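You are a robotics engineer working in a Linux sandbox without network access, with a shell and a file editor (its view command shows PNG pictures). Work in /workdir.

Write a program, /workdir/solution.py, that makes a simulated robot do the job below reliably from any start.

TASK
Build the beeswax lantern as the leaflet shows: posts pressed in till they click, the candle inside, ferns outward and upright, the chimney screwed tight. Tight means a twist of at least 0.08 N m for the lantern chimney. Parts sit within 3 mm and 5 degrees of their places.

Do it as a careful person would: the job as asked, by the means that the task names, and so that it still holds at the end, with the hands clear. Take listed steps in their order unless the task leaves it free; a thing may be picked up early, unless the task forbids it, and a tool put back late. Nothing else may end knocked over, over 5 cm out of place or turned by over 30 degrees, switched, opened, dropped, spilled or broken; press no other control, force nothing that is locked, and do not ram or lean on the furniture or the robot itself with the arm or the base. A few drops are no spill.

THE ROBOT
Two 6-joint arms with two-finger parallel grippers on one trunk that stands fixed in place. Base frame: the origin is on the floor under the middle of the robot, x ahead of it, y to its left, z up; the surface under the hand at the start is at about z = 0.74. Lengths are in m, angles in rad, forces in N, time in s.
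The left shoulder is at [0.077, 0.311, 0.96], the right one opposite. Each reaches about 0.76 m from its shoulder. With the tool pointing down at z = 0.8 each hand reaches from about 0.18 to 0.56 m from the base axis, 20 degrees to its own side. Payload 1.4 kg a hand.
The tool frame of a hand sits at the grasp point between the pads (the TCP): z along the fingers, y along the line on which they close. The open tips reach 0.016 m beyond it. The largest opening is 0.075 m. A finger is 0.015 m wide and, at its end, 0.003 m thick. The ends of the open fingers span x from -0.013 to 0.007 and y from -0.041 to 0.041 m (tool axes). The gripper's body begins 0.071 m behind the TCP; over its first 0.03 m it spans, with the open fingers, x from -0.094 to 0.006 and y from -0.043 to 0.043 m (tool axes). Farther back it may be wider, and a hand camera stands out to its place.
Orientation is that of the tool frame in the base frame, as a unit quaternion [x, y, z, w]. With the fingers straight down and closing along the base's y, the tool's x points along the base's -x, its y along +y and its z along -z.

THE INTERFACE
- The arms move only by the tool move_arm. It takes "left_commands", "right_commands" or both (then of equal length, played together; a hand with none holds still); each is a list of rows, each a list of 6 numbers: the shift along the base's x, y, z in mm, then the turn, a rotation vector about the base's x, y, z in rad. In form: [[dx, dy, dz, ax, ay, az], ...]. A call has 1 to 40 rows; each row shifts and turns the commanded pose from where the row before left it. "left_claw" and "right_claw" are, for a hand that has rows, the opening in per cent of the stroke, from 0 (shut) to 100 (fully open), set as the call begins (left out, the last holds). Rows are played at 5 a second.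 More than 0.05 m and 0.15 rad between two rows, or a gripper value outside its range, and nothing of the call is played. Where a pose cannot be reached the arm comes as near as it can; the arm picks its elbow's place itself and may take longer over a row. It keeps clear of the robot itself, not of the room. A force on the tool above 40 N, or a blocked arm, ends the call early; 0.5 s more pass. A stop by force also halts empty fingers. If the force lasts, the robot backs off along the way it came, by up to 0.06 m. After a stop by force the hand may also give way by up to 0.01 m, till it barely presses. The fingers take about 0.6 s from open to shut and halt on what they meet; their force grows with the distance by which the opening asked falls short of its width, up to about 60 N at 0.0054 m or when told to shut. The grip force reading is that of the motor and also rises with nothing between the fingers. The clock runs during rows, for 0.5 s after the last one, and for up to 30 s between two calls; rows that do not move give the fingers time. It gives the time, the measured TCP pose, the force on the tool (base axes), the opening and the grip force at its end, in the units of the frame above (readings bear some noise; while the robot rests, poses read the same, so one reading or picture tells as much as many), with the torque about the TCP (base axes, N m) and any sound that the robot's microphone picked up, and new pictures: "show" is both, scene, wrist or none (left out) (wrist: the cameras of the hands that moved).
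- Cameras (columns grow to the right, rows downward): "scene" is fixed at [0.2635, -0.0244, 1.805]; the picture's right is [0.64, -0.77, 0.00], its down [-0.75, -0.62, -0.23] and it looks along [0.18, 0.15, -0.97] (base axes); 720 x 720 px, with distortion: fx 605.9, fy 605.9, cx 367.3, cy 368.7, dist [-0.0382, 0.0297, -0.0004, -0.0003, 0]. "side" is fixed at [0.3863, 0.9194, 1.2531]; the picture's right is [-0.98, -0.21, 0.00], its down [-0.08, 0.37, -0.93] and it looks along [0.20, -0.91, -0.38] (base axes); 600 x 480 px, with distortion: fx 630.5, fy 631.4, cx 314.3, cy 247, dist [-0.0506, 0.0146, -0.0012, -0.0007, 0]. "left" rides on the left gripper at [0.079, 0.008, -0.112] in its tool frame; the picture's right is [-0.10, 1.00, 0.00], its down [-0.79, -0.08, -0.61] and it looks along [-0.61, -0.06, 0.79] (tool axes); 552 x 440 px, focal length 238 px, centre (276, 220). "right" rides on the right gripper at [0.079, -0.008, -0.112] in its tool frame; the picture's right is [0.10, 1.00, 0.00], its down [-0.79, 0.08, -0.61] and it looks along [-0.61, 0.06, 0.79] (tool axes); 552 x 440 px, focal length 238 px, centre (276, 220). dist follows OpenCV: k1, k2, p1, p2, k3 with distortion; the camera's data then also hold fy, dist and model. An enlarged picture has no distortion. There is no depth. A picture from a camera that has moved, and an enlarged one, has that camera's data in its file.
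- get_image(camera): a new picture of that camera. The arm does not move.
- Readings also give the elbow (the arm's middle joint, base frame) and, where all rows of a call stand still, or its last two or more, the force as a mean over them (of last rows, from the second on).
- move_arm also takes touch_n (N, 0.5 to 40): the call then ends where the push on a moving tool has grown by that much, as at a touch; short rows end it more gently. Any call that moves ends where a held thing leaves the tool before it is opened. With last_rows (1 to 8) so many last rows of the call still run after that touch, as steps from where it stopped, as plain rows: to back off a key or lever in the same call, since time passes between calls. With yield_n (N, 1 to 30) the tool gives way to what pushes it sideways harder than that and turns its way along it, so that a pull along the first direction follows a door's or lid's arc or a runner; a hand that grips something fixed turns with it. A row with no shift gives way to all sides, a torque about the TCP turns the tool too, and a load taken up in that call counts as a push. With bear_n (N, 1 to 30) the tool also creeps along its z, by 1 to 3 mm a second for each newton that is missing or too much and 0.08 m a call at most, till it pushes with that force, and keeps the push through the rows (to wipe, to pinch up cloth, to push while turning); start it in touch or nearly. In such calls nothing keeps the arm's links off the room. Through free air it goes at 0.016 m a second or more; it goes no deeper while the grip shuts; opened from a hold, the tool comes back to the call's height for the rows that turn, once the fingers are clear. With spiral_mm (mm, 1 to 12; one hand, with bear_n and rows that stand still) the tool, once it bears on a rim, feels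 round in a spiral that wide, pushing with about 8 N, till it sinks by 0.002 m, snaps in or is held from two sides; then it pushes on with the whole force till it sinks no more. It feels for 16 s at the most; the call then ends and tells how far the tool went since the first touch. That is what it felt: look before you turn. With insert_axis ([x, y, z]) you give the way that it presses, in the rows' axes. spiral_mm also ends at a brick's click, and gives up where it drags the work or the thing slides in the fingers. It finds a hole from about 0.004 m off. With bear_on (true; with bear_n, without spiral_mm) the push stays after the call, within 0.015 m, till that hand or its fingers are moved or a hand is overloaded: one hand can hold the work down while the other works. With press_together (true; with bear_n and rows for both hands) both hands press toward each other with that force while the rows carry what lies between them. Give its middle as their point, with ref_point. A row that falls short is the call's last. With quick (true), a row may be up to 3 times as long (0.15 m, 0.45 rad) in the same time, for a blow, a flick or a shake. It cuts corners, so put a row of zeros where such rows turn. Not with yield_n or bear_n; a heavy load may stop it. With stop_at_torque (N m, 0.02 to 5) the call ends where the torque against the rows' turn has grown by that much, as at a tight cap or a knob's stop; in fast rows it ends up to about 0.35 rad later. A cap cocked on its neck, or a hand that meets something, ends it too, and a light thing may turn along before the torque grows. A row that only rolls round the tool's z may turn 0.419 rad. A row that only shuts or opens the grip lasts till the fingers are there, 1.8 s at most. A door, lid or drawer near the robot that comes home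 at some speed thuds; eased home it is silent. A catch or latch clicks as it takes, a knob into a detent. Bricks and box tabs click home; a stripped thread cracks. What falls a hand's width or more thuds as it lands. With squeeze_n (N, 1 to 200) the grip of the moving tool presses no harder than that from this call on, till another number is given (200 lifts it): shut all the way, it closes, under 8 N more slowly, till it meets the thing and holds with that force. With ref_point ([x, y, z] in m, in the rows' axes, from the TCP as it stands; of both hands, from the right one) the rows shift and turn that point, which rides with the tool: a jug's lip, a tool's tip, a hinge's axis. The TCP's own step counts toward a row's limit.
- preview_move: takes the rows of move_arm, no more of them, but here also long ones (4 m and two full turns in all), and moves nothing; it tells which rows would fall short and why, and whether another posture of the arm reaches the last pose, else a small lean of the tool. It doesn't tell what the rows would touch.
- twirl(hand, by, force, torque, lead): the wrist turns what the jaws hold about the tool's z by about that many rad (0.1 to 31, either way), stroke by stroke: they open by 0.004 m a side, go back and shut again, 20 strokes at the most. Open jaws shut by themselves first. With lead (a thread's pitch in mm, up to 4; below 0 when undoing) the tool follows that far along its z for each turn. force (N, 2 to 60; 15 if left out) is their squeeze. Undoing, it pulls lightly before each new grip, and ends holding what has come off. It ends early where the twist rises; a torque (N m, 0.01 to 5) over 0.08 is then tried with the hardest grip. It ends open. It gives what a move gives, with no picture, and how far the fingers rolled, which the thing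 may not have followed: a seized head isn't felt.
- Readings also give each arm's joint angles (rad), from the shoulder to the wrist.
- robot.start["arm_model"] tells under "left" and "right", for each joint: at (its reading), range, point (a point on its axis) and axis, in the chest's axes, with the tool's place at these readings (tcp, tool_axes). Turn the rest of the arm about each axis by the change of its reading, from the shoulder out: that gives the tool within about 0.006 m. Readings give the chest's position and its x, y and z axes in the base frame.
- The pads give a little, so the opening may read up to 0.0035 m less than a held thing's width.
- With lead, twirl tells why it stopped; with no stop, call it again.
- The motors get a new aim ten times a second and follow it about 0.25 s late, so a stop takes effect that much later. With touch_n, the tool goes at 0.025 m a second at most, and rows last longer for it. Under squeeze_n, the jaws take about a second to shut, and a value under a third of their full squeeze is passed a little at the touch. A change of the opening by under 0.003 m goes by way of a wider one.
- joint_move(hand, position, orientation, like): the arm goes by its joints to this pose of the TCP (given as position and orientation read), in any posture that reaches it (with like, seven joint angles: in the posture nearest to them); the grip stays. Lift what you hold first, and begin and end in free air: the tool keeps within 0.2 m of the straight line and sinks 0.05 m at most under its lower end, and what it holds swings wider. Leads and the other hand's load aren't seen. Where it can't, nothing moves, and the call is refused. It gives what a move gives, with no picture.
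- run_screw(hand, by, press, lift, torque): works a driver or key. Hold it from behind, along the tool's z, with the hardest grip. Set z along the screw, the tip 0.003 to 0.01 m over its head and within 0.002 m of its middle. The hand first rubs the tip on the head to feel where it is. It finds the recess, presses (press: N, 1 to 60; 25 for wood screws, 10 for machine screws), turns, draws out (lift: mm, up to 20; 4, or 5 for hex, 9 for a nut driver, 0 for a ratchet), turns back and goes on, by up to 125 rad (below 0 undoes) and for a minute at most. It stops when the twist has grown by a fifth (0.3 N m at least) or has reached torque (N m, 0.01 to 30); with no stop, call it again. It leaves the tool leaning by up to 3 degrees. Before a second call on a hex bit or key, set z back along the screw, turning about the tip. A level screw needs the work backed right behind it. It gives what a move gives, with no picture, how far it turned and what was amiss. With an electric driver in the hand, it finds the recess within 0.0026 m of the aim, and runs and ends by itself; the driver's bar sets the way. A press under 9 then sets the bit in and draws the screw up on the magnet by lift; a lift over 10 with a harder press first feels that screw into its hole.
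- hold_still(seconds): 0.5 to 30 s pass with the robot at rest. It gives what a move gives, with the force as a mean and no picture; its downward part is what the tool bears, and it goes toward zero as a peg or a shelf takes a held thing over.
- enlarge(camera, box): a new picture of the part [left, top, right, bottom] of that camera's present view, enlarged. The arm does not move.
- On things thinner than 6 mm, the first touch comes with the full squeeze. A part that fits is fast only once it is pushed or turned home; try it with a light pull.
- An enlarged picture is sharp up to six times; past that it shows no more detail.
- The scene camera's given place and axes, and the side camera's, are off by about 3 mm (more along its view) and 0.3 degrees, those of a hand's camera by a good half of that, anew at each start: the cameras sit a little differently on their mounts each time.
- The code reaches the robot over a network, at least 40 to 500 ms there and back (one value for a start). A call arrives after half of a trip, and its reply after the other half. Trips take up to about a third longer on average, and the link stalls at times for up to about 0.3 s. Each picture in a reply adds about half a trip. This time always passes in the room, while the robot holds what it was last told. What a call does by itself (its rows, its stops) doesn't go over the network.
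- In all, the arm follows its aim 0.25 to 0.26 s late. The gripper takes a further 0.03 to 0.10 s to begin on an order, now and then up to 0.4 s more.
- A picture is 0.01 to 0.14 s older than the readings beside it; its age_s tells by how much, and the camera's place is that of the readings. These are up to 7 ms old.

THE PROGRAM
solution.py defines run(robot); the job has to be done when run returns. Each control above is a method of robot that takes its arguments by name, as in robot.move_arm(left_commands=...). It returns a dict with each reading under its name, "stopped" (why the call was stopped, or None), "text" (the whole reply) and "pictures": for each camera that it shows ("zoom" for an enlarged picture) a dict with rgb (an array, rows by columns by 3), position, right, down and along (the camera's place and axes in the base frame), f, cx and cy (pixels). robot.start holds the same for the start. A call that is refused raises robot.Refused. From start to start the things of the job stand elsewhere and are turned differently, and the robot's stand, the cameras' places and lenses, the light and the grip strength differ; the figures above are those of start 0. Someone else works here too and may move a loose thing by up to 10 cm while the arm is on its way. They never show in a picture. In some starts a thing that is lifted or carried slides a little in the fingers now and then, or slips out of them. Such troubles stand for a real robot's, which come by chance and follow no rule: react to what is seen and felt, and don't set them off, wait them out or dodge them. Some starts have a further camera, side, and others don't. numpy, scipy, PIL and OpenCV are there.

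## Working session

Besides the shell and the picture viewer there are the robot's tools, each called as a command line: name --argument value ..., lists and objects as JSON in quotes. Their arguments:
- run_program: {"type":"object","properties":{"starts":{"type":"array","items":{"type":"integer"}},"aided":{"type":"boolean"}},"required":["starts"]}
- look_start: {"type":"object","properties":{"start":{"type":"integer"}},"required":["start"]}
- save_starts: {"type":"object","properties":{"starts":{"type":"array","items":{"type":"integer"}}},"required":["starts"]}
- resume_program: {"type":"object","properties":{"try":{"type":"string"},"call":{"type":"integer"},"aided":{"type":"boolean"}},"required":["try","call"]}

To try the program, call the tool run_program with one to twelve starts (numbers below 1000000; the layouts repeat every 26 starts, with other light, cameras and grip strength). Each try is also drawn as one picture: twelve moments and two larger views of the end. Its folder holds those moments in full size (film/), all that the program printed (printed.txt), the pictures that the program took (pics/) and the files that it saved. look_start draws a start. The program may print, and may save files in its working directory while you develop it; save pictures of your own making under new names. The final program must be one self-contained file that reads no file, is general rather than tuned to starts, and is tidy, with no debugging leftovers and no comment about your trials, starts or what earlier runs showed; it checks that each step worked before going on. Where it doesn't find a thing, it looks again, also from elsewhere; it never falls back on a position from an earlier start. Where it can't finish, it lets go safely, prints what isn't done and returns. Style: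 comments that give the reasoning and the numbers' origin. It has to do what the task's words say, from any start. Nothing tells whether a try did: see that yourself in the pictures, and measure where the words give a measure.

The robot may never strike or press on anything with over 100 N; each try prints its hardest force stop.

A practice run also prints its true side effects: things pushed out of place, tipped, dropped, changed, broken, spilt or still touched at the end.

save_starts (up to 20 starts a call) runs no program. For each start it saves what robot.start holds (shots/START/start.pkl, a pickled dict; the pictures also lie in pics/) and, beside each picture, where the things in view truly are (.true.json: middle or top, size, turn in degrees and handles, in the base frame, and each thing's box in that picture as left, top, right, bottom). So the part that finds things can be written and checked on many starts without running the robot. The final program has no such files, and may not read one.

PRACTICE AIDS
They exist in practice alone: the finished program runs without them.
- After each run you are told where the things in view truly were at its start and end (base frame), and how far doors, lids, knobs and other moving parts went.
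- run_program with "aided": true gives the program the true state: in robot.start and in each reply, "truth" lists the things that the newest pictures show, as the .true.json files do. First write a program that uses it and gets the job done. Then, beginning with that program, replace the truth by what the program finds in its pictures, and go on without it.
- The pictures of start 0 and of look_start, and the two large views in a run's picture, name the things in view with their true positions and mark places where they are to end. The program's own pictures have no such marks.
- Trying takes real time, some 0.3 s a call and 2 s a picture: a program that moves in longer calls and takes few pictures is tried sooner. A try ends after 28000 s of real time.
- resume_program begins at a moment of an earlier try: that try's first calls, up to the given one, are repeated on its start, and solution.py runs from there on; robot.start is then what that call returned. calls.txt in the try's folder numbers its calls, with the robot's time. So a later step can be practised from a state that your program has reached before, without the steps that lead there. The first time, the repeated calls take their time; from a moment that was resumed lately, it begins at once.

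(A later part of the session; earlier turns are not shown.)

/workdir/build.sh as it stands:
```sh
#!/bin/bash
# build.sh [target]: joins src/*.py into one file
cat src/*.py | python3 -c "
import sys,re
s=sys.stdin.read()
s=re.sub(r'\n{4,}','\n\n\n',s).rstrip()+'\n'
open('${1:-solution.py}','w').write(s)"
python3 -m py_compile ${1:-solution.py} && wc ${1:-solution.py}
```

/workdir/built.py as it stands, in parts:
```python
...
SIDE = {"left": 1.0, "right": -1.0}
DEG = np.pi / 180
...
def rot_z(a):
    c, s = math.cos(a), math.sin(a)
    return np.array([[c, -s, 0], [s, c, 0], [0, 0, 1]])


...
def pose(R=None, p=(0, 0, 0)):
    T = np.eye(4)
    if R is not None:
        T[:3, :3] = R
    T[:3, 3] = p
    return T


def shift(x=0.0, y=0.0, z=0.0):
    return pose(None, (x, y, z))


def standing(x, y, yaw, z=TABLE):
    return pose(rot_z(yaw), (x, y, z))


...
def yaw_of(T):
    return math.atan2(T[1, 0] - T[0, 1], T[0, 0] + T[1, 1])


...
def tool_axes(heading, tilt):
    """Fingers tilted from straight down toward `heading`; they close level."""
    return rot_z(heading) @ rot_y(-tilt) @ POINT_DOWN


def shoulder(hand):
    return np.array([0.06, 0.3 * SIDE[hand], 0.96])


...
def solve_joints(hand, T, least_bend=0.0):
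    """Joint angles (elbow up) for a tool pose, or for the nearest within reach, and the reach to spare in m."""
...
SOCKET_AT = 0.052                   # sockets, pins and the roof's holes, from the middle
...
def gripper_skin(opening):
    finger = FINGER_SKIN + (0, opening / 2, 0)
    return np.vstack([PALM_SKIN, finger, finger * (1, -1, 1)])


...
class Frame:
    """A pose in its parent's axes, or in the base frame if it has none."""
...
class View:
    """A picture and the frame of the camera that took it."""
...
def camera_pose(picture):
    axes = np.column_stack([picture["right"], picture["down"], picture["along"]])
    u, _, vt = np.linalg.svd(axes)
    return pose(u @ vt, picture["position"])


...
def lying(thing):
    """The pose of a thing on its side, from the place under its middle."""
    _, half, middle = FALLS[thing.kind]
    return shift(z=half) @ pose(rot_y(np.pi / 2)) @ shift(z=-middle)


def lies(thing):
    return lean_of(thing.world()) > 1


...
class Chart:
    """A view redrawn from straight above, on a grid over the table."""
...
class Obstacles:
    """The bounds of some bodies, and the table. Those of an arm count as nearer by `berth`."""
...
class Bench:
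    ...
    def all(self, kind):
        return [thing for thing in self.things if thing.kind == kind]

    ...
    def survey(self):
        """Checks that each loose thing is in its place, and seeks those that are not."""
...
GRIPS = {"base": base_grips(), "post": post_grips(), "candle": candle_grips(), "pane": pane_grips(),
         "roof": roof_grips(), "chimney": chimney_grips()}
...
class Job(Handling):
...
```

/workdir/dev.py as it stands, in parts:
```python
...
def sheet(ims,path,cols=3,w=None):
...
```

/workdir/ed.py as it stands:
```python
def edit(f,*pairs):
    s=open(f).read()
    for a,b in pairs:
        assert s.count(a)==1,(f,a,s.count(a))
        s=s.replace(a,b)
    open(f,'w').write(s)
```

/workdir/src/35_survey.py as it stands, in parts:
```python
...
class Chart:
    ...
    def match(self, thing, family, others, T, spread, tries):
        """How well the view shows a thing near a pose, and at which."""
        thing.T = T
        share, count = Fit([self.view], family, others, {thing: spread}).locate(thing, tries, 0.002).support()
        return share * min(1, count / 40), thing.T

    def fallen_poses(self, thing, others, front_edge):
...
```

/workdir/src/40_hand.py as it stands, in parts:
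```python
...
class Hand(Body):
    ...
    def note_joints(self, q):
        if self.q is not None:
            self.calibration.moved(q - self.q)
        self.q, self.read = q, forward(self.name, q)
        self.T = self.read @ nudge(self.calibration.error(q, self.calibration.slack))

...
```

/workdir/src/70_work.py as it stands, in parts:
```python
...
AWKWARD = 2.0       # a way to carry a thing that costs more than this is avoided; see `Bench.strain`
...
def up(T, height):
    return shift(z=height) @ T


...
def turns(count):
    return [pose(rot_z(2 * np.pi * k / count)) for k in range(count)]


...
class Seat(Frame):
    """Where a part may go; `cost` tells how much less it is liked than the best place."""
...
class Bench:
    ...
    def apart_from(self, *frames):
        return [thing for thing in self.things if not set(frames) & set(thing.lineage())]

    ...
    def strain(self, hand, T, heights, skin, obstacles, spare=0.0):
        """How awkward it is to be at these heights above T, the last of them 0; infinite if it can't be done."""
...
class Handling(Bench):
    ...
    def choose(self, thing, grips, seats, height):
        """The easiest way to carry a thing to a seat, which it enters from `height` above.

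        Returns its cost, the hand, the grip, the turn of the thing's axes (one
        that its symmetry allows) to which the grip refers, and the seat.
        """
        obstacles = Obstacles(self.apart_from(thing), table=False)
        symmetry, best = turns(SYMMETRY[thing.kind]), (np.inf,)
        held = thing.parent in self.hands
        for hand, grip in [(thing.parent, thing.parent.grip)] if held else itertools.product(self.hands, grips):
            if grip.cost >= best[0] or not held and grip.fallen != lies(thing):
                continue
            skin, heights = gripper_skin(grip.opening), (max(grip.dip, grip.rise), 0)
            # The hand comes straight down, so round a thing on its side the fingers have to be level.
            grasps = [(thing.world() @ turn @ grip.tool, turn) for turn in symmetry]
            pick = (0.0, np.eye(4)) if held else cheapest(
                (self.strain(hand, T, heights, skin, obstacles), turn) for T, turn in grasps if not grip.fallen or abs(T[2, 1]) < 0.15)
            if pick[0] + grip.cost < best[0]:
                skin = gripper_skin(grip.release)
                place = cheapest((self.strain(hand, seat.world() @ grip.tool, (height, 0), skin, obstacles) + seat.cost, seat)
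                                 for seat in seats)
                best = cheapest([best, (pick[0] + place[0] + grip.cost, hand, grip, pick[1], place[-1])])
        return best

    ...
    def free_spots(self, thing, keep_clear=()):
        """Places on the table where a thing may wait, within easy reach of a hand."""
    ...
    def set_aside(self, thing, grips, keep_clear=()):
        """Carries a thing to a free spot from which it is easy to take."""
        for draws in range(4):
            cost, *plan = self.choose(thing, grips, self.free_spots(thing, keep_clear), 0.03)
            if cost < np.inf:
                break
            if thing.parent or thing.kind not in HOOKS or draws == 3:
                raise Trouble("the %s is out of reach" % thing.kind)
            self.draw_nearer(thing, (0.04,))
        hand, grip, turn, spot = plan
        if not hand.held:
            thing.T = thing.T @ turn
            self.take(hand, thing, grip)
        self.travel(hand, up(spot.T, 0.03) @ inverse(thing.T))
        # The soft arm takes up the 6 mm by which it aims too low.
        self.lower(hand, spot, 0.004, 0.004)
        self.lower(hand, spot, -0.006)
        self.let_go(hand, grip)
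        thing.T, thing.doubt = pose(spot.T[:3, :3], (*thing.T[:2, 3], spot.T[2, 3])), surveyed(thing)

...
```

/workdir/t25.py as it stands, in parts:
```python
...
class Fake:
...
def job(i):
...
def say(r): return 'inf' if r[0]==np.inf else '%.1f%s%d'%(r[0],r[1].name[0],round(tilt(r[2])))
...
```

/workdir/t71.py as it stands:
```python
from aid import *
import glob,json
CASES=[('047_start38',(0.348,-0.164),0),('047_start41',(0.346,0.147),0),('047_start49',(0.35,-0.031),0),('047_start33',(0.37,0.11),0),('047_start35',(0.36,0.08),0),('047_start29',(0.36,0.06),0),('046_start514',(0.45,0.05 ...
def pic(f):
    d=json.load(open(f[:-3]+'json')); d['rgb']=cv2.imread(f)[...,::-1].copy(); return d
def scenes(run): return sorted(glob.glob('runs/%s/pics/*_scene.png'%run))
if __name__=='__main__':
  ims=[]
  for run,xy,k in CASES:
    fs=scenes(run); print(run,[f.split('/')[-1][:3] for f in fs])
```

run_program --starts '[624,637,626,628,630,632,633,636,640,643,647,649]'

```text
start 624: the program ran to its end; ended at 1364 s after 922 calls; force stops 0; side effects: none; picture: runs/051_start624/film.png
truly, at the start (base frame, m): lantern base middle [0.443, -0.037, 0.753], turned 44.0 degrees; votive candle middle [0.748, -0.224, 0.765], turned -90.0 degrees; beeswax pane middle [0.412, -0.276, 0.8], turned -88.0 degrees; beeswax pane middle [0.452, -0.274, 0.8], turned -88.0 degrees; beeswax pane middle [0.492, -0.273, 0.8], turned -88.0 degrees; beeswax pane middle [0.532, -0.272, 0.8], turned -88.0 degrees; lantern roof middle [0.587, 0.19, 0.746], turned 162.0 degrees; lantern post middle [0.457, 0.25, 0.814], turned -90.0 degrees; lantern post middle [0.457, 0.202, 0.814], turned -90.0 degrees; lantern post middle [0.457, 0.154, 0.814], turned -90.0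 degrees; lantern post middle [0.456, 0.106, 0.814], turned -90.0 degrees; lantern chimney middle [0.589, -0.1, 0.762], turned -167.0 degrees; pane holder middle [0.472, -0.274, 0.753], turned -88.0 degrees; post holder middle [0.457, 0.178, 0.75], turned -90.0 degrees; roof rest middle [0.603, 0.355, 0.746], turned -90.0 degrees
truly, at the end (base frame, m): lantern base middle [0.308, -0.05, 0.753], turned 5.0 degrees; votive candle middle [0.308, -0.05, 0.785], turned -51.0 degrees; beeswax pane middle [0.256, -0.055, 0.82], turned -85.0 degrees; beeswax pane middle [0.303, 0.002, 0.82], turned -175.0 degrees; beeswax pane middle [0.359, -0.046, 0.82], turned 95.0 degrees; beeswax pane middle [0.312, -0.102, 0.82], turned 5.0 degrees; lantern roof middle [0.308, -0.05, 0.883], turned 4.0 degrees; lantern post middle [0.364, -0.098, 0.82], turned -176.0 degrees; lantern post middle [0.26, -0.106, 0.82], turned -175.0 degrees; lantern post middle [0.355, 0.006, 0.82], turned -176.0 degrees; lantern post middle [0.252, -0.002, 0.82], turned -175.0 degrees; lantern chimney middle [0.308, -0.05, 0.904], turned -124.0 degrees; pane holder middle [0.472, -0.274, 0.753], turned -88.0 degrees; post holder middle [0.454, 0.179, 0.75], turned -90.0 degrees
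The lantern is built.

start 637: the program ran to its end; ended at 1475 s after 984 calls; force stops 0; side effects: none; picture: runs/051_start637/film.png
truly, at the start (base frame, m): lantern base middle [0.438, 0.041, 0.753], turned 79.0 degrees; votive candle middle [0.746, 0.026, 0.765], turned -29.0 degrees; beeswax pane middle [0.477, -0.161, 0.8], turned -79.0 degrees; beeswax pane middle [0.516, -0.153, 0.8], turned -79.0 degrees; beeswax pane middle [0.555, -0.145, 0.8], turned -79.0 degrees; beeswax pane middle [0.595, -0.137, 0.8], turned -79.0 degrees; lantern roof middle [0.661, 0.259, 0.754], turned 145.0 degrees; lantern post middle [0.511, 0.32, 0.814], turned -84.0 degrees; lantern post middle [0.516, 0.273, 0.814], turned -84.0 degrees; lantern post middle [0.521, 0.225, 0.814], turned -84.0 degrees; lantern post middle [0.525, 0.177, 0.814], turned -84.0 degrees; lantern chimney middle [0.368, 0.205, 0.762], turned -176.0 degrees; post holder middle [0.518, 0.249, 0.75], turned -84.0 degrees; roof rest middle [0.653, 0.355, 0.746], turned -90.0 degrees; pane holder middle [0.536, -0.149, 0.753], turned -79.0 degrees
truly, at the end (base frame, m): lantern base middle [0.333, -0.052, 0.753], turned 86.0 degrees; votive candle middle [0.333, -0.051, 0.785], turned -23.0 degrees; beeswax pane middle [0.33, -0.103, 0.82], turned -4.0 degrees; beeswax pane middle [0.282, -0.048, 0.82], turned -94.0 degrees; beeswax pane middle [0.385, -0.056, 0.82], turned 86.0 degrees; beeswax pane middle [0.337, 0.001, 0.82], turned 176.0 degrees; lantern roof middle [0.333, -0.052, 0.883], turned 85.0 degrees; lantern post middle [0.382, -0.107, 0.82], turned 175.0 degrees; lantern post middle [0.278, -0.1, 0.82], turned 175.0 degrees; lantern post middle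 [0.389, -0.003, 0.82], turned -94.0 degrees; lantern post middle [0.285, 0.004, 0.82], turned 175.0 degrees; lantern chimney middle [0.333, -0.052, 0.904], turned 139.0 degrees; post holder middle [0.516, 0.249, 0.75], turned -84.0 degrees
The lantern is built.

start 626: the program ran to its end; ended at 1367 s after 845 calls; force stops 0; side effects: none; picture: runs/051_start626/film.png
truly, at the start (base frame, m): lantern base middle [0.327, -0.08, 0.753], turned -58.0 degrees; votive candle middle [0.585, -0.04, 0.765], turned 6.0 degrees; beeswax pane middle [0.466, -0.296, 0.8], turned -107.0 degrees; beeswax pane middle [0.504, -0.307, 0.8], turned -107.0 degrees; beeswax pane middle [0.542, -0.318, 0.8], turned -107.0 degrees; beeswax pane middle [0.581, -0.33, 0.8], turned -107.0 degrees; lantern roof middle [0.573, 0.241, 0.758], turned -80.0 degrees; lantern post middle [0.387, 0.284, 0.814], turned -113.0 degrees; lantern post middle [0.368, 0.24, 0.814], turned -113.0 degrees; lantern post middle [0.35, 0.195, 0.814], turned -113.0 degrees; lantern post middle [0.331, 0.151, 0.814], turned -113.0 degrees; lantern chimney middle [0.555, -0.172, 0.762], turned 159.0 degrees; post holder middle [0.359, 0.218, 0.75], turned -113.0 degrees; roof rest middle [0.553, 0.255, 0.746], turned -90.0 degrees; pane holder middle [0.523, -0.313, 0.753], turned -107.0 degrees
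truly, at the end (base frame, m): lantern base middle [0.304, -0.045, 0.753], turned -85.0 degrees; votive candle middle [0.305, -0.045, 0.785], turned 26.0 degrees; beeswax pane middle [0.309, -0.097, 0.82], turned 5.0 degrees; beeswax pane middle [0.356, -0.04, 0.82], turned 95.0 degrees; beeswax pane middle [0.299, 0.007, 0.82], turned -175.0 degrees; beeswax pane middle [0.253, -0.05, 0.82], turned -85.0 degrees; lantern roof middle [0.304, -0.045, 0.883], turned -175.0 degrees; lantern post middle [0.361, -0.092, 0.82], turned -175.0 degrees; lantern post middle [0.257, -0.102, 0.82], turned -175.0 degrees; lantern post middle [0.351, 0.012, 0.82], turned -175.0 degrees; lantern post middle [0.248, 0.002, 0.82], turned -175.0 degrees; lantern chimney middle [0.304, -0.045, 0.904], turned -146.0 degrees; post holder middle [0.358, 0.218, 0.75], turned -113.0 degrees; pane holder middle [0.523, -0.313, 0.753], turned -106.0 degrees
The lantern is built.

start 628: the program ran to its end; ended at 1506 s after 916 calls; force stops 0; side effects: none; picture: runs/051_start628/film.png
truly, at the start (base frame, m): lantern base middle [0.593, -0.006, 0.753], turned 84.0 degrees; votive candle middle [0.283, -0.236, 0.765], turned -72.0 degrees; beeswax pane middle [0.5, -0.3, 0.8], turned -63.0 degrees; beeswax pane middle [0.535, -0.282, 0.8], turned -63.0 degrees; beeswax pane middle [0.571, -0.263, 0.8], turned -63.0 degrees; beeswax pane middle [0.606, -0.245, 0.8], turned -63.0 degrees; lantern roof middle [0.611, 0.278, 0.755], turned -96.0 degrees; lantern post middle [0.418, 0.416, 0.814], turned -95.0 degrees; lantern post middle [0.414, 0.368, 0.814], turned -95.0 degrees; lantern post middle [0.409, 0.32, 0.814], turned -95.0 degrees; lantern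 post middle [0.405, 0.273, 0.814], turned -95.0 degrees; lantern chimney middle [0.468, 0.144, 0.762], turned 146.0 degrees; post holder middle [0.411, 0.344, 0.75], turned -95.0 degrees; pane holder middle [0.553, -0.272, 0.753], turned -63.0 degrees; roof rest middle [0.553, 0.355, 0.746], turned -90.0 degrees
truly, at the end (base frame, m): lantern base middle [0.312, -0.056, 0.753], turned 92.0 degrees; votive candle middle [0.311, -0.057, 0.785], turned -86.0 degrees; beeswax pane middle [0.313, -0.109, 0.82], turned 2.0 degrees; beeswax pane middle [0.31, -0.004, 0.82], turned -178.0 degrees; beeswax pane middle [0.259, -0.058, 0.82], turned -88.0 degrees; beeswax pane middle [0.363, -0.055, 0.82], turned 92.0 degrees; lantern roof middle [0.312, -0.056, 0.883], turned -179.0 degrees; lantern post middle [0.365, -0.107, 0.82], turned -179.0 degrees; lantern post middle [0.261, -0.11, 0.82], turned -179.0 degrees; lantern post middle [0.362, -0.003, 0.82], turned -179.0 degrees; lantern post middle [0.258, -0.006, 0.82], turned -179.0 degrees; lantern chimney middle [0.312, -0.056, 0.904], turned 118.0 degrees; post holder middle [0.41, 0.344, 0.75], turned -95.0 degrees; roof rest middle [0.553, 0.355, 0.746], turned -90.0 degrees; pane holder middle [0.556, -0.276, 0.753], turned -63.0 degrees
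The lantern is built.

start 630: the program ran to its end; ended at 1399 s after 749 calls; force stops 0; side effects: none; picture: runs/051_start630/film.png
truly, at the start (base frame, m): lantern base middle [0.455, -0.004, 0.753], turned 76.0 degrees; votive candle middle [0.484, -0.188, 0.765], turned 7.0 degrees; beeswax pane middle [0.417, -0.401, 0.8], turned -79.0 degrees; beeswax pane middle [0.456, -0.393, 0.8], turned -79.0 degrees; beeswax pane middle [0.496, -0.386, 0.8], turned -79.0 degrees; beeswax pane middle [0.535, -0.378, 0.8], turned -79.0 degrees; lantern roof middle [0.75, 0.218, 0.746], turned -156.0 degrees; lantern post middle [0.449, 0.261, 0.814], turned -69.0 degrees; lantern post middle [0.466, 0.216, 0.814], turned -69.0 degrees; lantern post middle [0.483, 0.171, 0.814], turned -69.0 degrees; lantern post middle [0.5, 0.126, 0.814], turned -69.0 degrees; lantern chimney middle [0.591, -0.146, 0.762], turned -62.0 degrees; pane holder middle [0.476, -0.389, 0.753], turned -79.0 degrees; post holder middle [0.475, 0.194, 0.75], turned -69.0 degrees
truly, at the end (base frame, m): lantern base middle [0.319, -0.04, 0.753], turned 91.0 degrees; votive candle middle [0.318, -0.04, 0.785], turned 33.0 degrees; beeswax pane middle [0.371, -0.04, 0.82], turned 91.0 degrees; beeswax pane middle [0.319, -0.092, 0.82], turned 1.0 degrees; beeswax pane middle [0.266, -0.041, 0.82], turned -89.0 degrees; beeswax pane middle [0.317, 0.012, 0.82], turned -179.0 degrees; lantern roof middle [0.319, -0.04, 0.883], turned 90.0 degrees; lantern post middle [0.371, -0.091, 0.82], turned -179.0 degrees; lantern post middle [0.267, -0.093, 0.82], turned -179.0 degrees; lantern post middle [0.37, 0.013, 0.82], turned -180.0 degrees; lantern post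 middle [0.266, 0.011, 0.82], turned -90.0 degrees; lantern chimney middle [0.319, -0.04, 0.904], turned -21.0 degrees; pane holder middle [0.476, -0.389, 0.753], turned -79.0 degrees; post holder middle [0.473, 0.194, 0.75], turned -69.0 degrees
The lantern is built.

start 632: the program ran to its end; ended at 1321 s after 892 calls; force stops 0; side effects: none; picture: runs/051_start632/film.png
truly, at the start (base frame, m): lantern base middle [0.467, -0.053, 0.753], turned -2.0 degrees; votive candle middle [0.641, -0.199, 0.765], turned 143.0 degrees; beeswax pane middle [0.337, -0.333, 0.8], turned -72.0 degrees; beeswax pane middle [0.375, -0.32, 0.8], turned -72.0 degrees; beeswax pane middle [0.413, -0.307, 0.8], turned -72.0 degrees; beeswax pane middle [0.45, -0.295, 0.8], turned -72.0 degrees; lantern roof middle [0.722, 0.289, 0.756], turned -148.0 degrees; lantern post middle [0.498, 0.284, 0.814], turned -120.0 degrees; lantern post middle [0.475, 0.243, 0.814], turned -120.0 degrees; lantern post middle [0.451, 0.201, 0.814], turned -120.0 degrees; lantern post middle [0.427, 0.159, 0.814], turned -120.0 degrees; lantern chimney middle [0.487, 0.444, 0.762], turned -97.0 degrees; pane holder middle [0.394, -0.314, 0.753], turned -72.0 degrees; post holder middle [0.463, 0.222, 0.75], turned -120.0 degrees
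truly, at the end (base frame, m): lantern base middle [0.312, -0.048, 0.753], turned 4.0 degrees; votive candle middle [0.312, -0.048, 0.785], turned -177.0 degrees; beeswax pane middle [0.363, -0.045, 0.82], turned 94.0 degrees; beeswax pane middle [0.316, -0.099, 0.82], turned 4.0 degrees; beeswax pane middle [0.26, -0.052, 0.82], turned -86.0 degrees; beeswax pane middle [0.308, 0.004, 0.82], turned -176.0 degrees; lantern roof middle [0.312, -0.048, 0.883], turned 94.0 degrees; lantern post middle [0.367, -0.096, 0.82], turned -176.0 degrees; lantern post middle [0.264, -0.103, 0.82], turned -176.0 degrees; lantern post middle [0.36, 0.008, 0.82], turned -86.0 degrees; lantern post middle [0.256, 0.0, 0.82], turned -176.0 degrees; lantern chimney middle [0.312, -0.048, 0.904], turned -172.0 degrees; pane holder middle [0.393, -0.314, 0.753], turned -72.0 degrees; post holder middle [0.461, 0.223, 0.75], turned -120.0 degrees
The lantern is built.

start 633: the program ran to its end; ended at 1192 s after 748 calls; force stops 0; side effects: none; picture: runs/051_start633/film.png
truly, at the start (base frame, m): lantern base middle [0.513, -0.006, 0.753], turned 5.0 degrees; votive candle middle [0.455, 0.125, 0.765], turned 105.0 degrees; beeswax pane middle [0.412, -0.292, 0.8], turned -110.0 degrees; beeswax pane middle [0.45, -0.305, 0.8], turned -110.0 degrees; beeswax pane middle [0.487, -0.319, 0.8], turned -110.0 degrees; beeswax pane middle [0.525, -0.333, 0.8], turned -110.0 degrees; lantern roof middle [0.529, 0.474, 0.753], turned 134.0 degrees; lantern post middle [0.364, 0.227, 0.814], turned -129.0 degrees; lantern post middle [0.334, 0.189, 0.814], turned -129.0 degrees; lantern post middle [0.304, 0.152, 0.814], turned -129.0 degrees; lantern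 post middle [0.274, 0.115, 0.814], turned -129.0 degrees; lantern chimney middle [0.226, 0.356, 0.762], turned -62.0 degrees; post holder middle [0.319, 0.171, 0.75], turned -129.0 degrees; pane holder middle [0.469, -0.312, 0.753], turned -110.0 degrees; roof rest middle [0.553, 0.355, 0.746], turned -90.0 degrees
truly, at the end (base frame, m): lantern base middle [0.317, -0.05, 0.753], turned -1.0 degrees; votive candle middle [0.317, -0.049, 0.785], turned 79.0 degrees; beeswax pane middle [0.317, 0.002, 0.82], turned 179.0 degrees; beeswax pane middle [0.316, -0.101, 0.82], turned -1.0 degrees; beeswax pane middle [0.368, -0.051, 0.82], turned 89.0 degrees; beeswax pane middle [0.264, -0.049, 0.82], turned -91.0 degrees; lantern roof middle [0.317, -0.05, 0.883], turned -1.0 degrees; lantern post middle [0.368, -0.103, 0.82], turned 179.0 degrees; lantern post middle [0.264, -0.101, 0.82], turned 178.0 degrees; lantern post middle [0.37, 0.001, 0.82], turned -91.0 degrees; lantern post middle [0.266, 0.003, 0.82], turned -90.0 degrees; lantern chimney middle [0.317, -0.05, 0.904], turned -43.0 degrees; pane holder middle [0.468, -0.312, 0.753], turned -110.0 degrees; post holder middle [0.317, 0.171, 0.75], turned -128.0 degrees; roof rest middle [0.553, 0.355, 0.746], turned -90.0 degrees
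The lantern is built.

start 636: the program ran to its end; ended at 132 s after 65 calls; force stops 0; side effects: none; picture: runs/051_start636/film.png
truly, at the start (base frame, m): lantern base middle [0.408, -0.083, 0.753], turned -29.0 degrees; votive candle middle [0.58, -0.238, 0.765], turned 155.0 degrees; beeswax pane middle [0.444, -0.376, 0.8], turned -116.0 degrees; beeswax pane middle [0.48, -0.393, 0.8], turned -116.0 degrees; beeswax pane middle [0.516, -0.41, 0.8], turned -116.0 degrees; beeswax pane middle [0.552, -0.428, 0.8], turned -116.0 degrees; lantern roof middle [0.669, 0.356, 0.754], turned 74.0 degrees; lantern post middle [0.406, 0.253, 0.814], turned -96.0 degrees; lantern post middle [0.4, 0.205, 0.814], turned -96.0 degrees; lantern post middle [0.395, 0.157, 0.814], turned -96.0 degrees; lantern post middle [0.39, 0.11, 0.814], turned -96.0 degrees; lantern chimney middle [0.592, -0.123, 0.762], turned -157.0 degrees; post holder middle [0.398, 0.181, 0.75], turned -96.0 degrees; pane holder middle [0.498, -0.402, 0.753], turned -116.0 degrees; roof rest middle [0.612, 0.276, 0.746], turned -124.0 degrees
truly, at the end (base frame, m): lantern base middle [0.316, -0.037, 0.753], turned 0.0 degrees; votive candle middle [0.58, -0.238, 0.765], turned 155.0 degrees; beeswax pane middle [0.444, -0.376, 0.8], turned -116.0 degrees; beeswax pane middle [0.48, -0.393, 0.8], turned -116.0 degrees; beeswax pane middle [0.516, -0.41, 0.8], turned -116.0 degrees; beeswax pane middle [0.552, -0.428, 0.8], turned -116.0 degrees; lantern roof middle [0.669, 0.356, 0.754], turned 74.0 degrees; lantern post middle [0.406, 0.253, 0.814], turned -96.0 degrees; lantern post middle [0.4, 0.205, 0.814], turned -96.0 degrees; lantern post middle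 [0.395, 0.157, 0.814], turned -96.0 degrees; lantern post middle [0.39, 0.11, 0.814], turned -96.0 degrees; lantern chimney middle [0.592, -0.123, 0.762], turned -157.0 degrees; pane holder middle [0.498, -0.402, 0.753], turned -116.0 degrees; post holder middle [0.398, 0.181, 0.75], turned -96.0 degrees
Not done: mount post, mount post, mount post, mount post, mount candle, mount pane, mount pane, mount pane, mount pane, return rack, mount roof, mount chimney, screw - the post can't be brought to its place

start 640: the program ran to its end; ended at 1363 s after 767 calls; force stops 0; side effects: none; picture: runs/051_start640/film.png
truly, at the start (base frame, m): lantern base middle [0.489, -0.068, 0.753], turned 147.0 degrees; votive candle middle [0.337, -0.199, 0.765], turned -50.0 degrees; beeswax pane middle [0.465, -0.384, 0.8], turned -101.0 degrees; beeswax pane middle [0.505, -0.392, 0.8], turned -101.0 degrees; beeswax pane middle [0.544, -0.4, 0.8], turned -101.0 degrees; beeswax pane middle [0.583, -0.408, 0.8], turned -101.0 degrees; lantern roof middle [0.683, 0.213, 0.755], turned -94.0 degrees; lantern post middle [0.492, 0.247, 0.814], turned -88.0 degrees; lantern post middle [0.493, 0.199, 0.814], turned -88.0 degrees; lantern post middle [0.495, 0.151, 0.814], turned -88.0 degrees; lantern post middle [0.497, 0.103, 0.814], turned -88.0 degrees; lantern chimney middle [0.652, 0.085, 0.762], turned 23.0 degrees; pane holder middle [0.524, -0.396, 0.753], turned -101.0 degrees; post holder middle [0.494, 0.175, 0.75], turned -88.0 degrees
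truly, at the end (base frame, m): lantern base middle [0.329, -0.034, 0.753], turned 175.0 degrees; votive candle middle [0.328, -0.034, 0.785], turned -30.0 degrees; beeswax pane middle [0.38, -0.039, 0.82], turned 85.0 degrees; beeswax pane middle [0.324, -0.085, 0.82], turned -5.0 degrees; beeswax pane middle [0.276, -0.03, 0.82], turned -95.0 degrees; beeswax pane middle [0.333, 0.018, 0.82], turned 175.0 degrees; lantern roof middle [0.329, -0.034, 0.883], turned -96.0 degrees; lantern post middle [0.376, -0.09, 0.82], turned 175.0 degrees; lantern post middle [0.272, -0.081, 0.82], turned 175.0 degrees; lantern post middle [0.385, 0.013, 0.82], turned -96.0 degrees; lantern post middle [0.281, 0.023, 0.82], turned 175.0 degrees; lantern chimney middle [0.329, -0.034, 0.904], turned -21.0 degrees; pane holder middle [0.523, -0.396, 0.753], turned -102.0 degrees
The lantern is built.

start 643: the program ran to its end; ended at 1589 s after 841 calls; force stops 0; side effects: none; picture: runs/051_start643/film.png
truly, at the start (base frame, m): lantern base middle [0.486, -0.087, 0.753], turned 45.0 degrees; votive candle middle [0.67, -0.052, 0.765], turned -4.0 degrees; beeswax pane middle [0.492, -0.338, 0.8], turned -71.0 degrees; beeswax pane middle [0.529, -0.325, 0.8], turned -71.0 degrees; beeswax pane middle [0.567, -0.313, 0.8], turned -71.0 degrees; beeswax pane middle [0.605, -0.3, 0.8], turned -71.0 degrees; lantern roof middle [0.572, 0.133, 0.746], turned 97.0 degrees; lantern post middle [0.393, 0.289, 0.814], turned -123.0 degrees; lantern post middle [0.367, 0.249, 0.814], turned -123.0 degrees; lantern post middle [0.34, 0.209, 0.814], turned -123.0 degrees; lantern post middle [0.314, 0.169, 0.814], turned -123.0 degrees; lantern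 chimney middle [0.695, 0.089, 0.762], turned 97.0 degrees; post holder middle [0.354, 0.229, 0.75], turned -123.0 degrees; pane holder middle [0.548, -0.319, 0.753], turned -71.0 degrees; roof rest middle [0.603, 0.305, 0.746], turned -90.0 degrees
truly, at the end (base frame, m): lantern base middle [0.315, -0.045, 0.753], turned 86.0 degrees; votive candle middle [0.314, -0.046, 0.785], turned 14.0 degrees; beeswax pane middle [0.31, -0.097, 0.82], turned -4.0 degrees; beeswax pane middle [0.318, 0.006, 0.82], turned 176.0 degrees; beeswax pane middle [0.263, -0.042, 0.82], turned -94.0 degrees; beeswax pane middle [0.366, -0.049, 0.82], turned 85.0 degrees; lantern roof middle [0.315, -0.045, 0.883], turned 85.0 degrees; lantern post middle [0.362, -0.101, 0.82], turned 175.0 degrees; lantern post middle [0.259, -0.093, 0.82], turned 175.0 degrees; lantern post middle [0.37, 0.003, 0.82], turned -95.0 degrees; lantern post middle [0.267, 0.011, 0.82], turned 175.0 degrees; lantern chimney middle [0.315, -0.045, 0.904], turned 81.0 degrees; post holder middle [0.352, 0.23, 0.75], turned -123.0 degrees; pane holder middle [0.552, -0.32, 0.753], turned -72.0 degrees
The lantern is built.

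start 647: the program ran to its end; ended at 781 s after 468 calls; force stops 0; side effects: none; picture: runs/051_start647/film.png
truly, at the start (base frame, m): lantern base middle [0.448, 0.025, 0.753], turned 69.0 degrees; votive candle middle [0.555, -0.112, 0.765], turned -155.0 degrees; beeswax pane middle [0.396, -0.318, 0.8], turned -61.0 degrees; beeswax pane middle [0.431, -0.299, 0.8], turned -61.0 degrees; beeswax pane middle [0.466, -0.279, 0.8], turned -61.0 degrees; beeswax pane middle [0.501, -0.26, 0.8], turned -61.0 degrees; lantern roof middle [0.545, 0.272, 0.753], turned -76.0 degrees; lantern post middle [0.351, 0.36, 0.814], turned -85.0 degrees; lantern post middle [0.355, 0.312, 0.814], turned -85.0 degrees; lantern post middle [0.359, 0.264, 0.814], turned -85.0 degrees; lantern post middle [0.363, 0.216, 0.814], turned -85.0 degrees; lantern chimney middle [0.348, 0.438, 0.762], turned 138.0 degrees; post holder middle [0.357, 0.288, 0.75], turned -85.0 degrees; pane holder middle [0.448, -0.289, 0.753], turned -61.0 degrees; roof rest middle [0.558, 0.375, 0.746], turned -85.0 degrees
truly, at the end (base frame, m): lantern base middle [0.311, -0.039, 0.753], turned 87.0 degrees; votive candle middle [0.474, -0.126, 0.762], turned -132.0 degrees; beeswax pane middle [0.396, -0.318, 0.8], turned -61.0 degrees; beeswax pane middle [0.431, -0.299, 0.8], turned -61.0 degrees; beeswax pane middle [0.466, -0.279, 0.8], turned -61.0 degrees; beeswax pane middle [0.501, -0.26, 0.8], turned -61.0 degrees; lantern roof middle [0.545, 0.272, 0.753], turned -76.0 degrees; lantern post middle [0.36, -0.094, 0.82], turned 176.0 degrees; lantern post middle [0.256, -0.088, 0.82], turned 176.0 degrees; lantern post middle [0.366, 0.01, 0.82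], turned -94.0 degrees; lantern post middle [0.262, 0.015, 0.82], turned 176.0 degrees; lantern chimney middle [0.348, 0.438, 0.762], turned 138.0 degrees; post holder middle [0.355, 0.288, 0.75], turned -86.0 degrees; pane holder middle [0.448, -0.289, 0.753], turned -61.0 degrees; roof rest middle [0.558, 0.375, 0.746], turned -85.0 degrees
Not done: mount candle, mount pane, mount pane, mount pane, mount pane, return rack, mount roof, mount chimney, screw - the candle can't be brought to its place

start 649: the program ran to its end; ended at 1414 s after 868 calls; force stops 0; side effects: none; picture: runs/051_start649/film.png
truly, at the start (base frame, m): lantern base middle [0.514, -0.017, 0.753], turned 4.0 degrees; votive candle middle [0.394, -0.241, 0.765], turned -97.0 degrees; beeswax pane middle [0.5, -0.22, 0.8], turned -126.0 degrees; beeswax pane middle [0.532, -0.243, 0.8], turned -126.0 degrees; beeswax pane middle [0.565, -0.267, 0.8], turned -126.0 degrees; beeswax pane middle [0.597, -0.291, 0.8], turned -126.0 degrees; lantern roof middle [0.762, 0.193, 0.746], turned 47.0 degrees; lantern post middle [0.43, 0.303, 0.814], turned -96.0 degrees; lantern post middle [0.425, 0.255, 0.814], turned -96.0 degrees; lantern post middle [0.42, 0.207, 0.814], turned -96.0 degrees; lantern post middle [0.415, 0.159, 0.814], turned -96.0 degrees; lantern chimney middle [0.242, 0.138, 0.762], turned 57.0 degrees; post holder middle [0.422, 0.231, 0.75], turned -96.0 degrees; roof rest middle [0.553, 0.255, 0.746], turned -90.0 degrees; pane holder middle [0.548, -0.255, 0.753], turned -126.0 degrees
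truly, at the end (base frame, m): lantern base middle [0.317, -0.047, 0.753], turned 0.0 degrees; votive candle middle [0.317, -0.048, 0.785], turned -61.0 degrees; beeswax pane middle [0.317, 0.004, 0.82], turned -180.0 degrees; beeswax pane middle [0.265, -0.048, 0.82], turned -90.0 degrees; beeswax pane middle [0.369, -0.047, 0.82], turned 90.0 degrees; beeswax pane middle [0.317, -0.099, 0.82], turned 0.0 degrees; lantern roof middle [0.317, -0.048, 0.883], turned 0.0 degrees; lantern post middle [0.369, 0.005, 0.82], turned 0.0 degrees; lantern post middle [0.369, -0.099, 0.82], turned -180.0 degrees; lantern post middle [0.265, -0.1, 0.82], turned 180.0 degrees; lantern post middle [0.265, 0.004, 0.82], turned 180.0 degrees; lantern chimney middle [0.317, -0.048, 0.904], turned 6.0 degrees; post holder middle [0.419, 0.231, 0.75], turned -96.0 degrees
The lantern is built.
```

```bash
cd /workdir; cat > t78.py <<'E'
from t25 import *
from t71 import pic,scenes
fs=scenes('051_start636'); print([f[-13:] for f in fs])
r=Fake(12); j=Job(r)
for h in j.hands:
    h.note_joints(solve_joints(h.name,shift(*shoulder(h.name))@pose(rot_z(SIDE[h.name]*40*DEG))@pose(tool_axes(0,10*DEG),(0.25,0,0.06)))[0])
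f0=Chart.find
def find(s,t,*a):
    x=f0(s,t,*a); print(t.kind,round(x,2),t.T[:3,3].round(3),round(yaw_of(t.T)/DEG)); return x
Chart.find=find
p=pic(fs[0]); j.overviews=lambda:[View(p,Frame(camera_pose(p)))]
j.survey(); print([(t.kind,t.T[:2,3].round(3)) for t in j.all('leaflet')])
p=pic(fs[1]); j.survey()
E
timeout 60 python t78.py & ls runs/051_start647/pics/*.png | awk -F/ '{print $NF}' | sed 's/.png//' | tail -95 | grep -v zoom | tr '\n' ' '; wait; python - <<'E'
import cv2,glob
a=cv2.imread(sorted(glob.glob('/workdir/runs/051_start636/pics/*scene.png'))[0])
fs=sorted(glob.glob('/workdir/runs/051_start647/pics/*scene.png'))
from lib import sheet
ims=[a]+[cv2.imread(f) for f in fs[1:9]]
for im,f in zip(ims[1:],fs[1:]): cv2.putText(im,f[-13:],(5,30),0,1,(0,0,255),2)
sheet([cv2.resize(i,(450,450)) for i in ims],'/workdir/v/b.jpg',3)
E
```

```text
151_right 153_left 169_right 171_left 184_right 186_left 193_left 196_left 208_right 210_left 214_right 216_left 226_right 228_left 235_left 238_left 249_right 251_left 255_right 257_left 269_right 271_left 278_right 281_right 296_scene 297_side 302_scene 303_side 306_left 311_left 316_right 322_right 325_scene 328_right 330_right 334_right 337_right 356_scene 359_right 362_right 384_scene 387_right 390_right 407_scene 410_right 413_right 434_scene 437_right 440_right 463_scene 466_right 469_right 486_scene 489_right 492_right ['000_scene.png', '015_scene.png', '072_scene.png', '073_scene.png', '074_scene.png', '075_scene.png', '076_scene.png', '077_scene.png', '078_scene.png']
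base 0.56 [ 0.402 -0.082  0.74 ] -119
roof 0.72 [0.664 0.357 0.748] -106
candle 0.85 [ 0.575 -0.24   0.74 ] -90
pane holder 0.62 [ 0.492 -0.403  0.74 ] -116
chimney 0.68 [ 0.587 -0.123  0.74 ] -90
post holder 0.57 [0.393 0.184 0.74 ] -97
roof rest 0.74 [0.605 0.279 0.74 ] -124
[('leaflet', array([ 0.672, -0.096]))]
```

View /workdir/v/b.jpg

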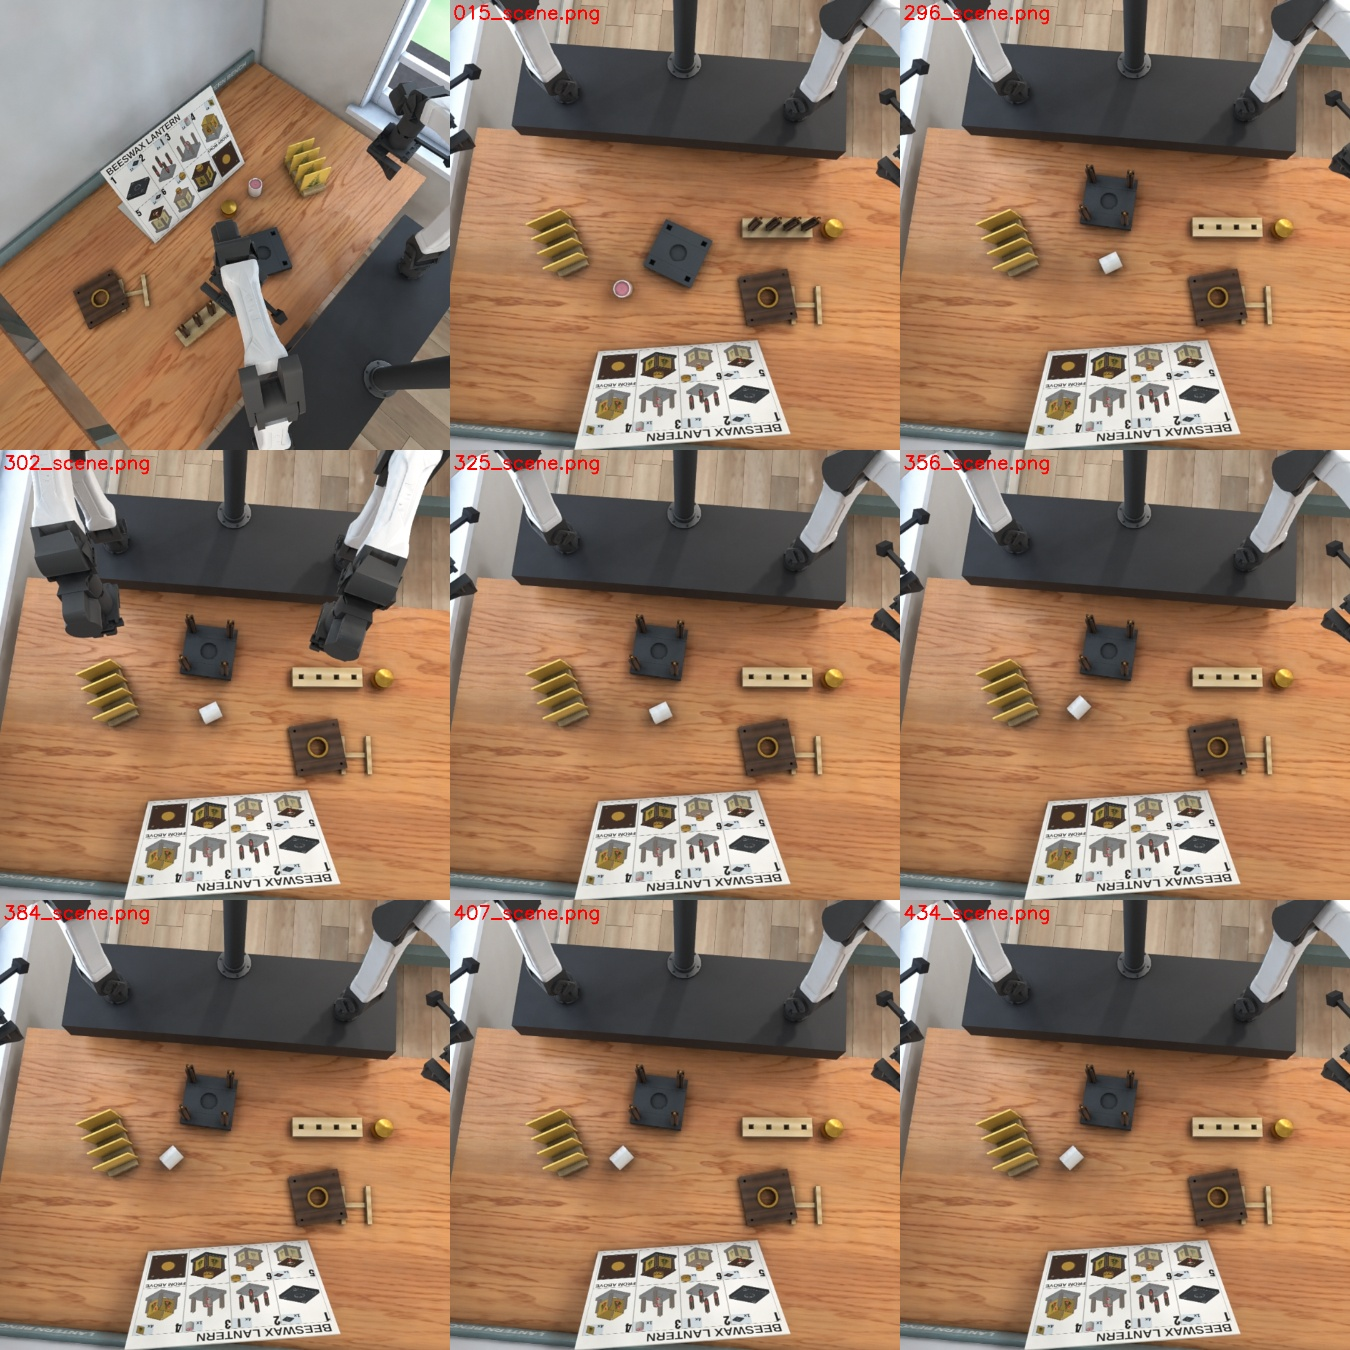

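```bash
cd /workdir; sed -i 's/p=pic(fs\[0\])/p=pic(fs[1])/; $d' t78.py; cat >> t78.py <<'E'
print('edge',j.front_edge); j.base.T=standing(.316,-.037,0)
post=j.all('post')[0]; seats=[Seat(shift(SOCKET_AT,-SOCKET_AT,.014)@t,j.base) for t in turns(4)]
print([say(j.choose(p,GRIPS['post'],seats,.04)) for p in j.all('post')])
E
timeout 60 python t78.py; cat > /tmp/e.py <<'E'
from ed import edit
edit('src/70_work.py',('''        for draws in range(4):
            cost, *plan = self.choose(thing, grips, self.free_spots(thing, keep_clear), 0.03)
''','''        obstacles = Obstacles(self.apart_from(thing), table=False)
        aslant = [grip for grip in grips if grip.fallen and grip.cost < 2 * AWKWARD]
        for draws in range(4):
            spots = self.free_spots(thing, keep_clear)
            # Laying it down is of use only where a hand then has room to stand it up.
            for spot in spots:
                if aslant and lies(spot):
                    spot.cost += min(self.strain(hand, spot.T @ grip.tool, (grip.dip, 0), gripper_skin(grip.opening), obstacles, 0.01)
                                     for hand in self.hands for grip in aslant)
            cost, *plan = self.choose(thing, grips, spots, 0.03)
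'''))
E
PYTHONPATH=. python /tmp/e.py; ./build.sh; cat > t79.py <<'E'
from t25 import *
j=job(23+30000); j.base.T=standing(.311,-.039,87*DEG); c=j.all('candle')[0]
for p,t in zip(j.all('post'),turns(4)): p.parent=j.base; p.T=t@shift(SOCKET_AT,SOCKET_AT,.014)
for yaw in map(int,sys.argv[1:]):
    c.T=standing(.474,-.126,yaw*DEG)@lying(c); s=''
    def stop(h,t,g): raise KeyError
    ch=j.choose; last=[]
    j.choose=lambda *a:(last.append(ch(*a)),last[-1])[1]; j.take=stop
    for _ in range(2):
        try: j.set_aside(c,GRIPS['candle'])
        except (KeyError,Trouble): pass
        a=last[-1]; s+='>'+say(a)
        if len(a)==1: break
        c.T=a[4].T; s+=str(c.T[:2,3].round(2))
        if not lies(c): s+='UP'; break
    print(yaw,s,flush=True)
E
(timeout 40 python t79.py 140 & timeout 40 python t79.py -40; wait)
```

```text
['000_scene.png', '015_scene.png', '072_scene.png', '073_scene.png', '074_scene.png', '075_scene.png', '076_scene.png', '077_scene.png', '078_scene.png']
base 0.96 [ 0.402 -0.082  0.74 ] -119
roof 0.76 [0.664 0.357 0.748] -106
candle 0.85 [ 0.575 -0.24   0.74 ] -90
pane holder 0.62 [ 0.492 -0.403  0.74 ] -116
chimney 0.73 [ 0.587 -0.122  0.74 ] -90
post holder 0.91 [0.146 0.065 0.74 ] -90
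roof rest 0.73 [0.605 0.279 0.74 ] -124
[('leaflet', array([ 0.672, -0.096]))]
edge 0.17600000000000002
['inf', 'inf', 'inf', 'inf']
  2515  15619 126354 solution.py
140 >6.4r50[0.46 0.08]UP
-40 >10.9r90[ 0.45 -0.06]>3.3l48[0.46 0.08]UP
```

```bash
cd /workdir; cat > /tmp/e.py <<'E'
from ed import edit
edit('src/35_survey.py',('''        return share * min(1, count / 40), thing.T
''','''        # The long edges of the robot's own beam and of the table's front, up to x = 0.19 m, look like a holder's.
        return share * min(1, count / 40) * (thing.T[0, 3] > 0.19), thing.T
'''))
E
PYTHONPATH=. python /tmp/e.py; ./build.sh; cp solution.py old/solution_052.py; awk 'length>140' solution.py | wc -l; timeout 40 python t78.py | tail -5
```

```text
  2516  15648 126494 solution.py
0
```

```bash
cd /workdir; uptime; pgrep -af python | cut -c1-80 | head -5; timeout 30 python -u t78.py 2>&1 | tail -7 | cut -c1-150
```

```text
 20:10:01 up  7:33,  0 users,  load average: 0.17, 0.21, 0.41
['000_scene.png', '015_scene.png', '072_scene.png', '073_scene.png', '074_scene.png', '075_scene.png', '076_scene.png', '077_scene.png', '078_scene.pn
base 0.96 [ 0.402 -0.082  0.74 ] -119
roof 0.76 [0.664 0.357 0.748] -106
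candle 0.85 [ 0.575 -0.24   0.74 ] -90
pane holder 0.62 [ 0.492 -0.403  0.74 ] -116
chimney 0.73 [ 0.587 -0.122  0.74 ] -90
```

```bash
cd /workdir; nohup timeout 600 python -u t78.py > /tmp/t78.txt 2>&1 &
cmp /workdir/solution.py /workdir/old/solution_052.py
```

```text
(no output)
```

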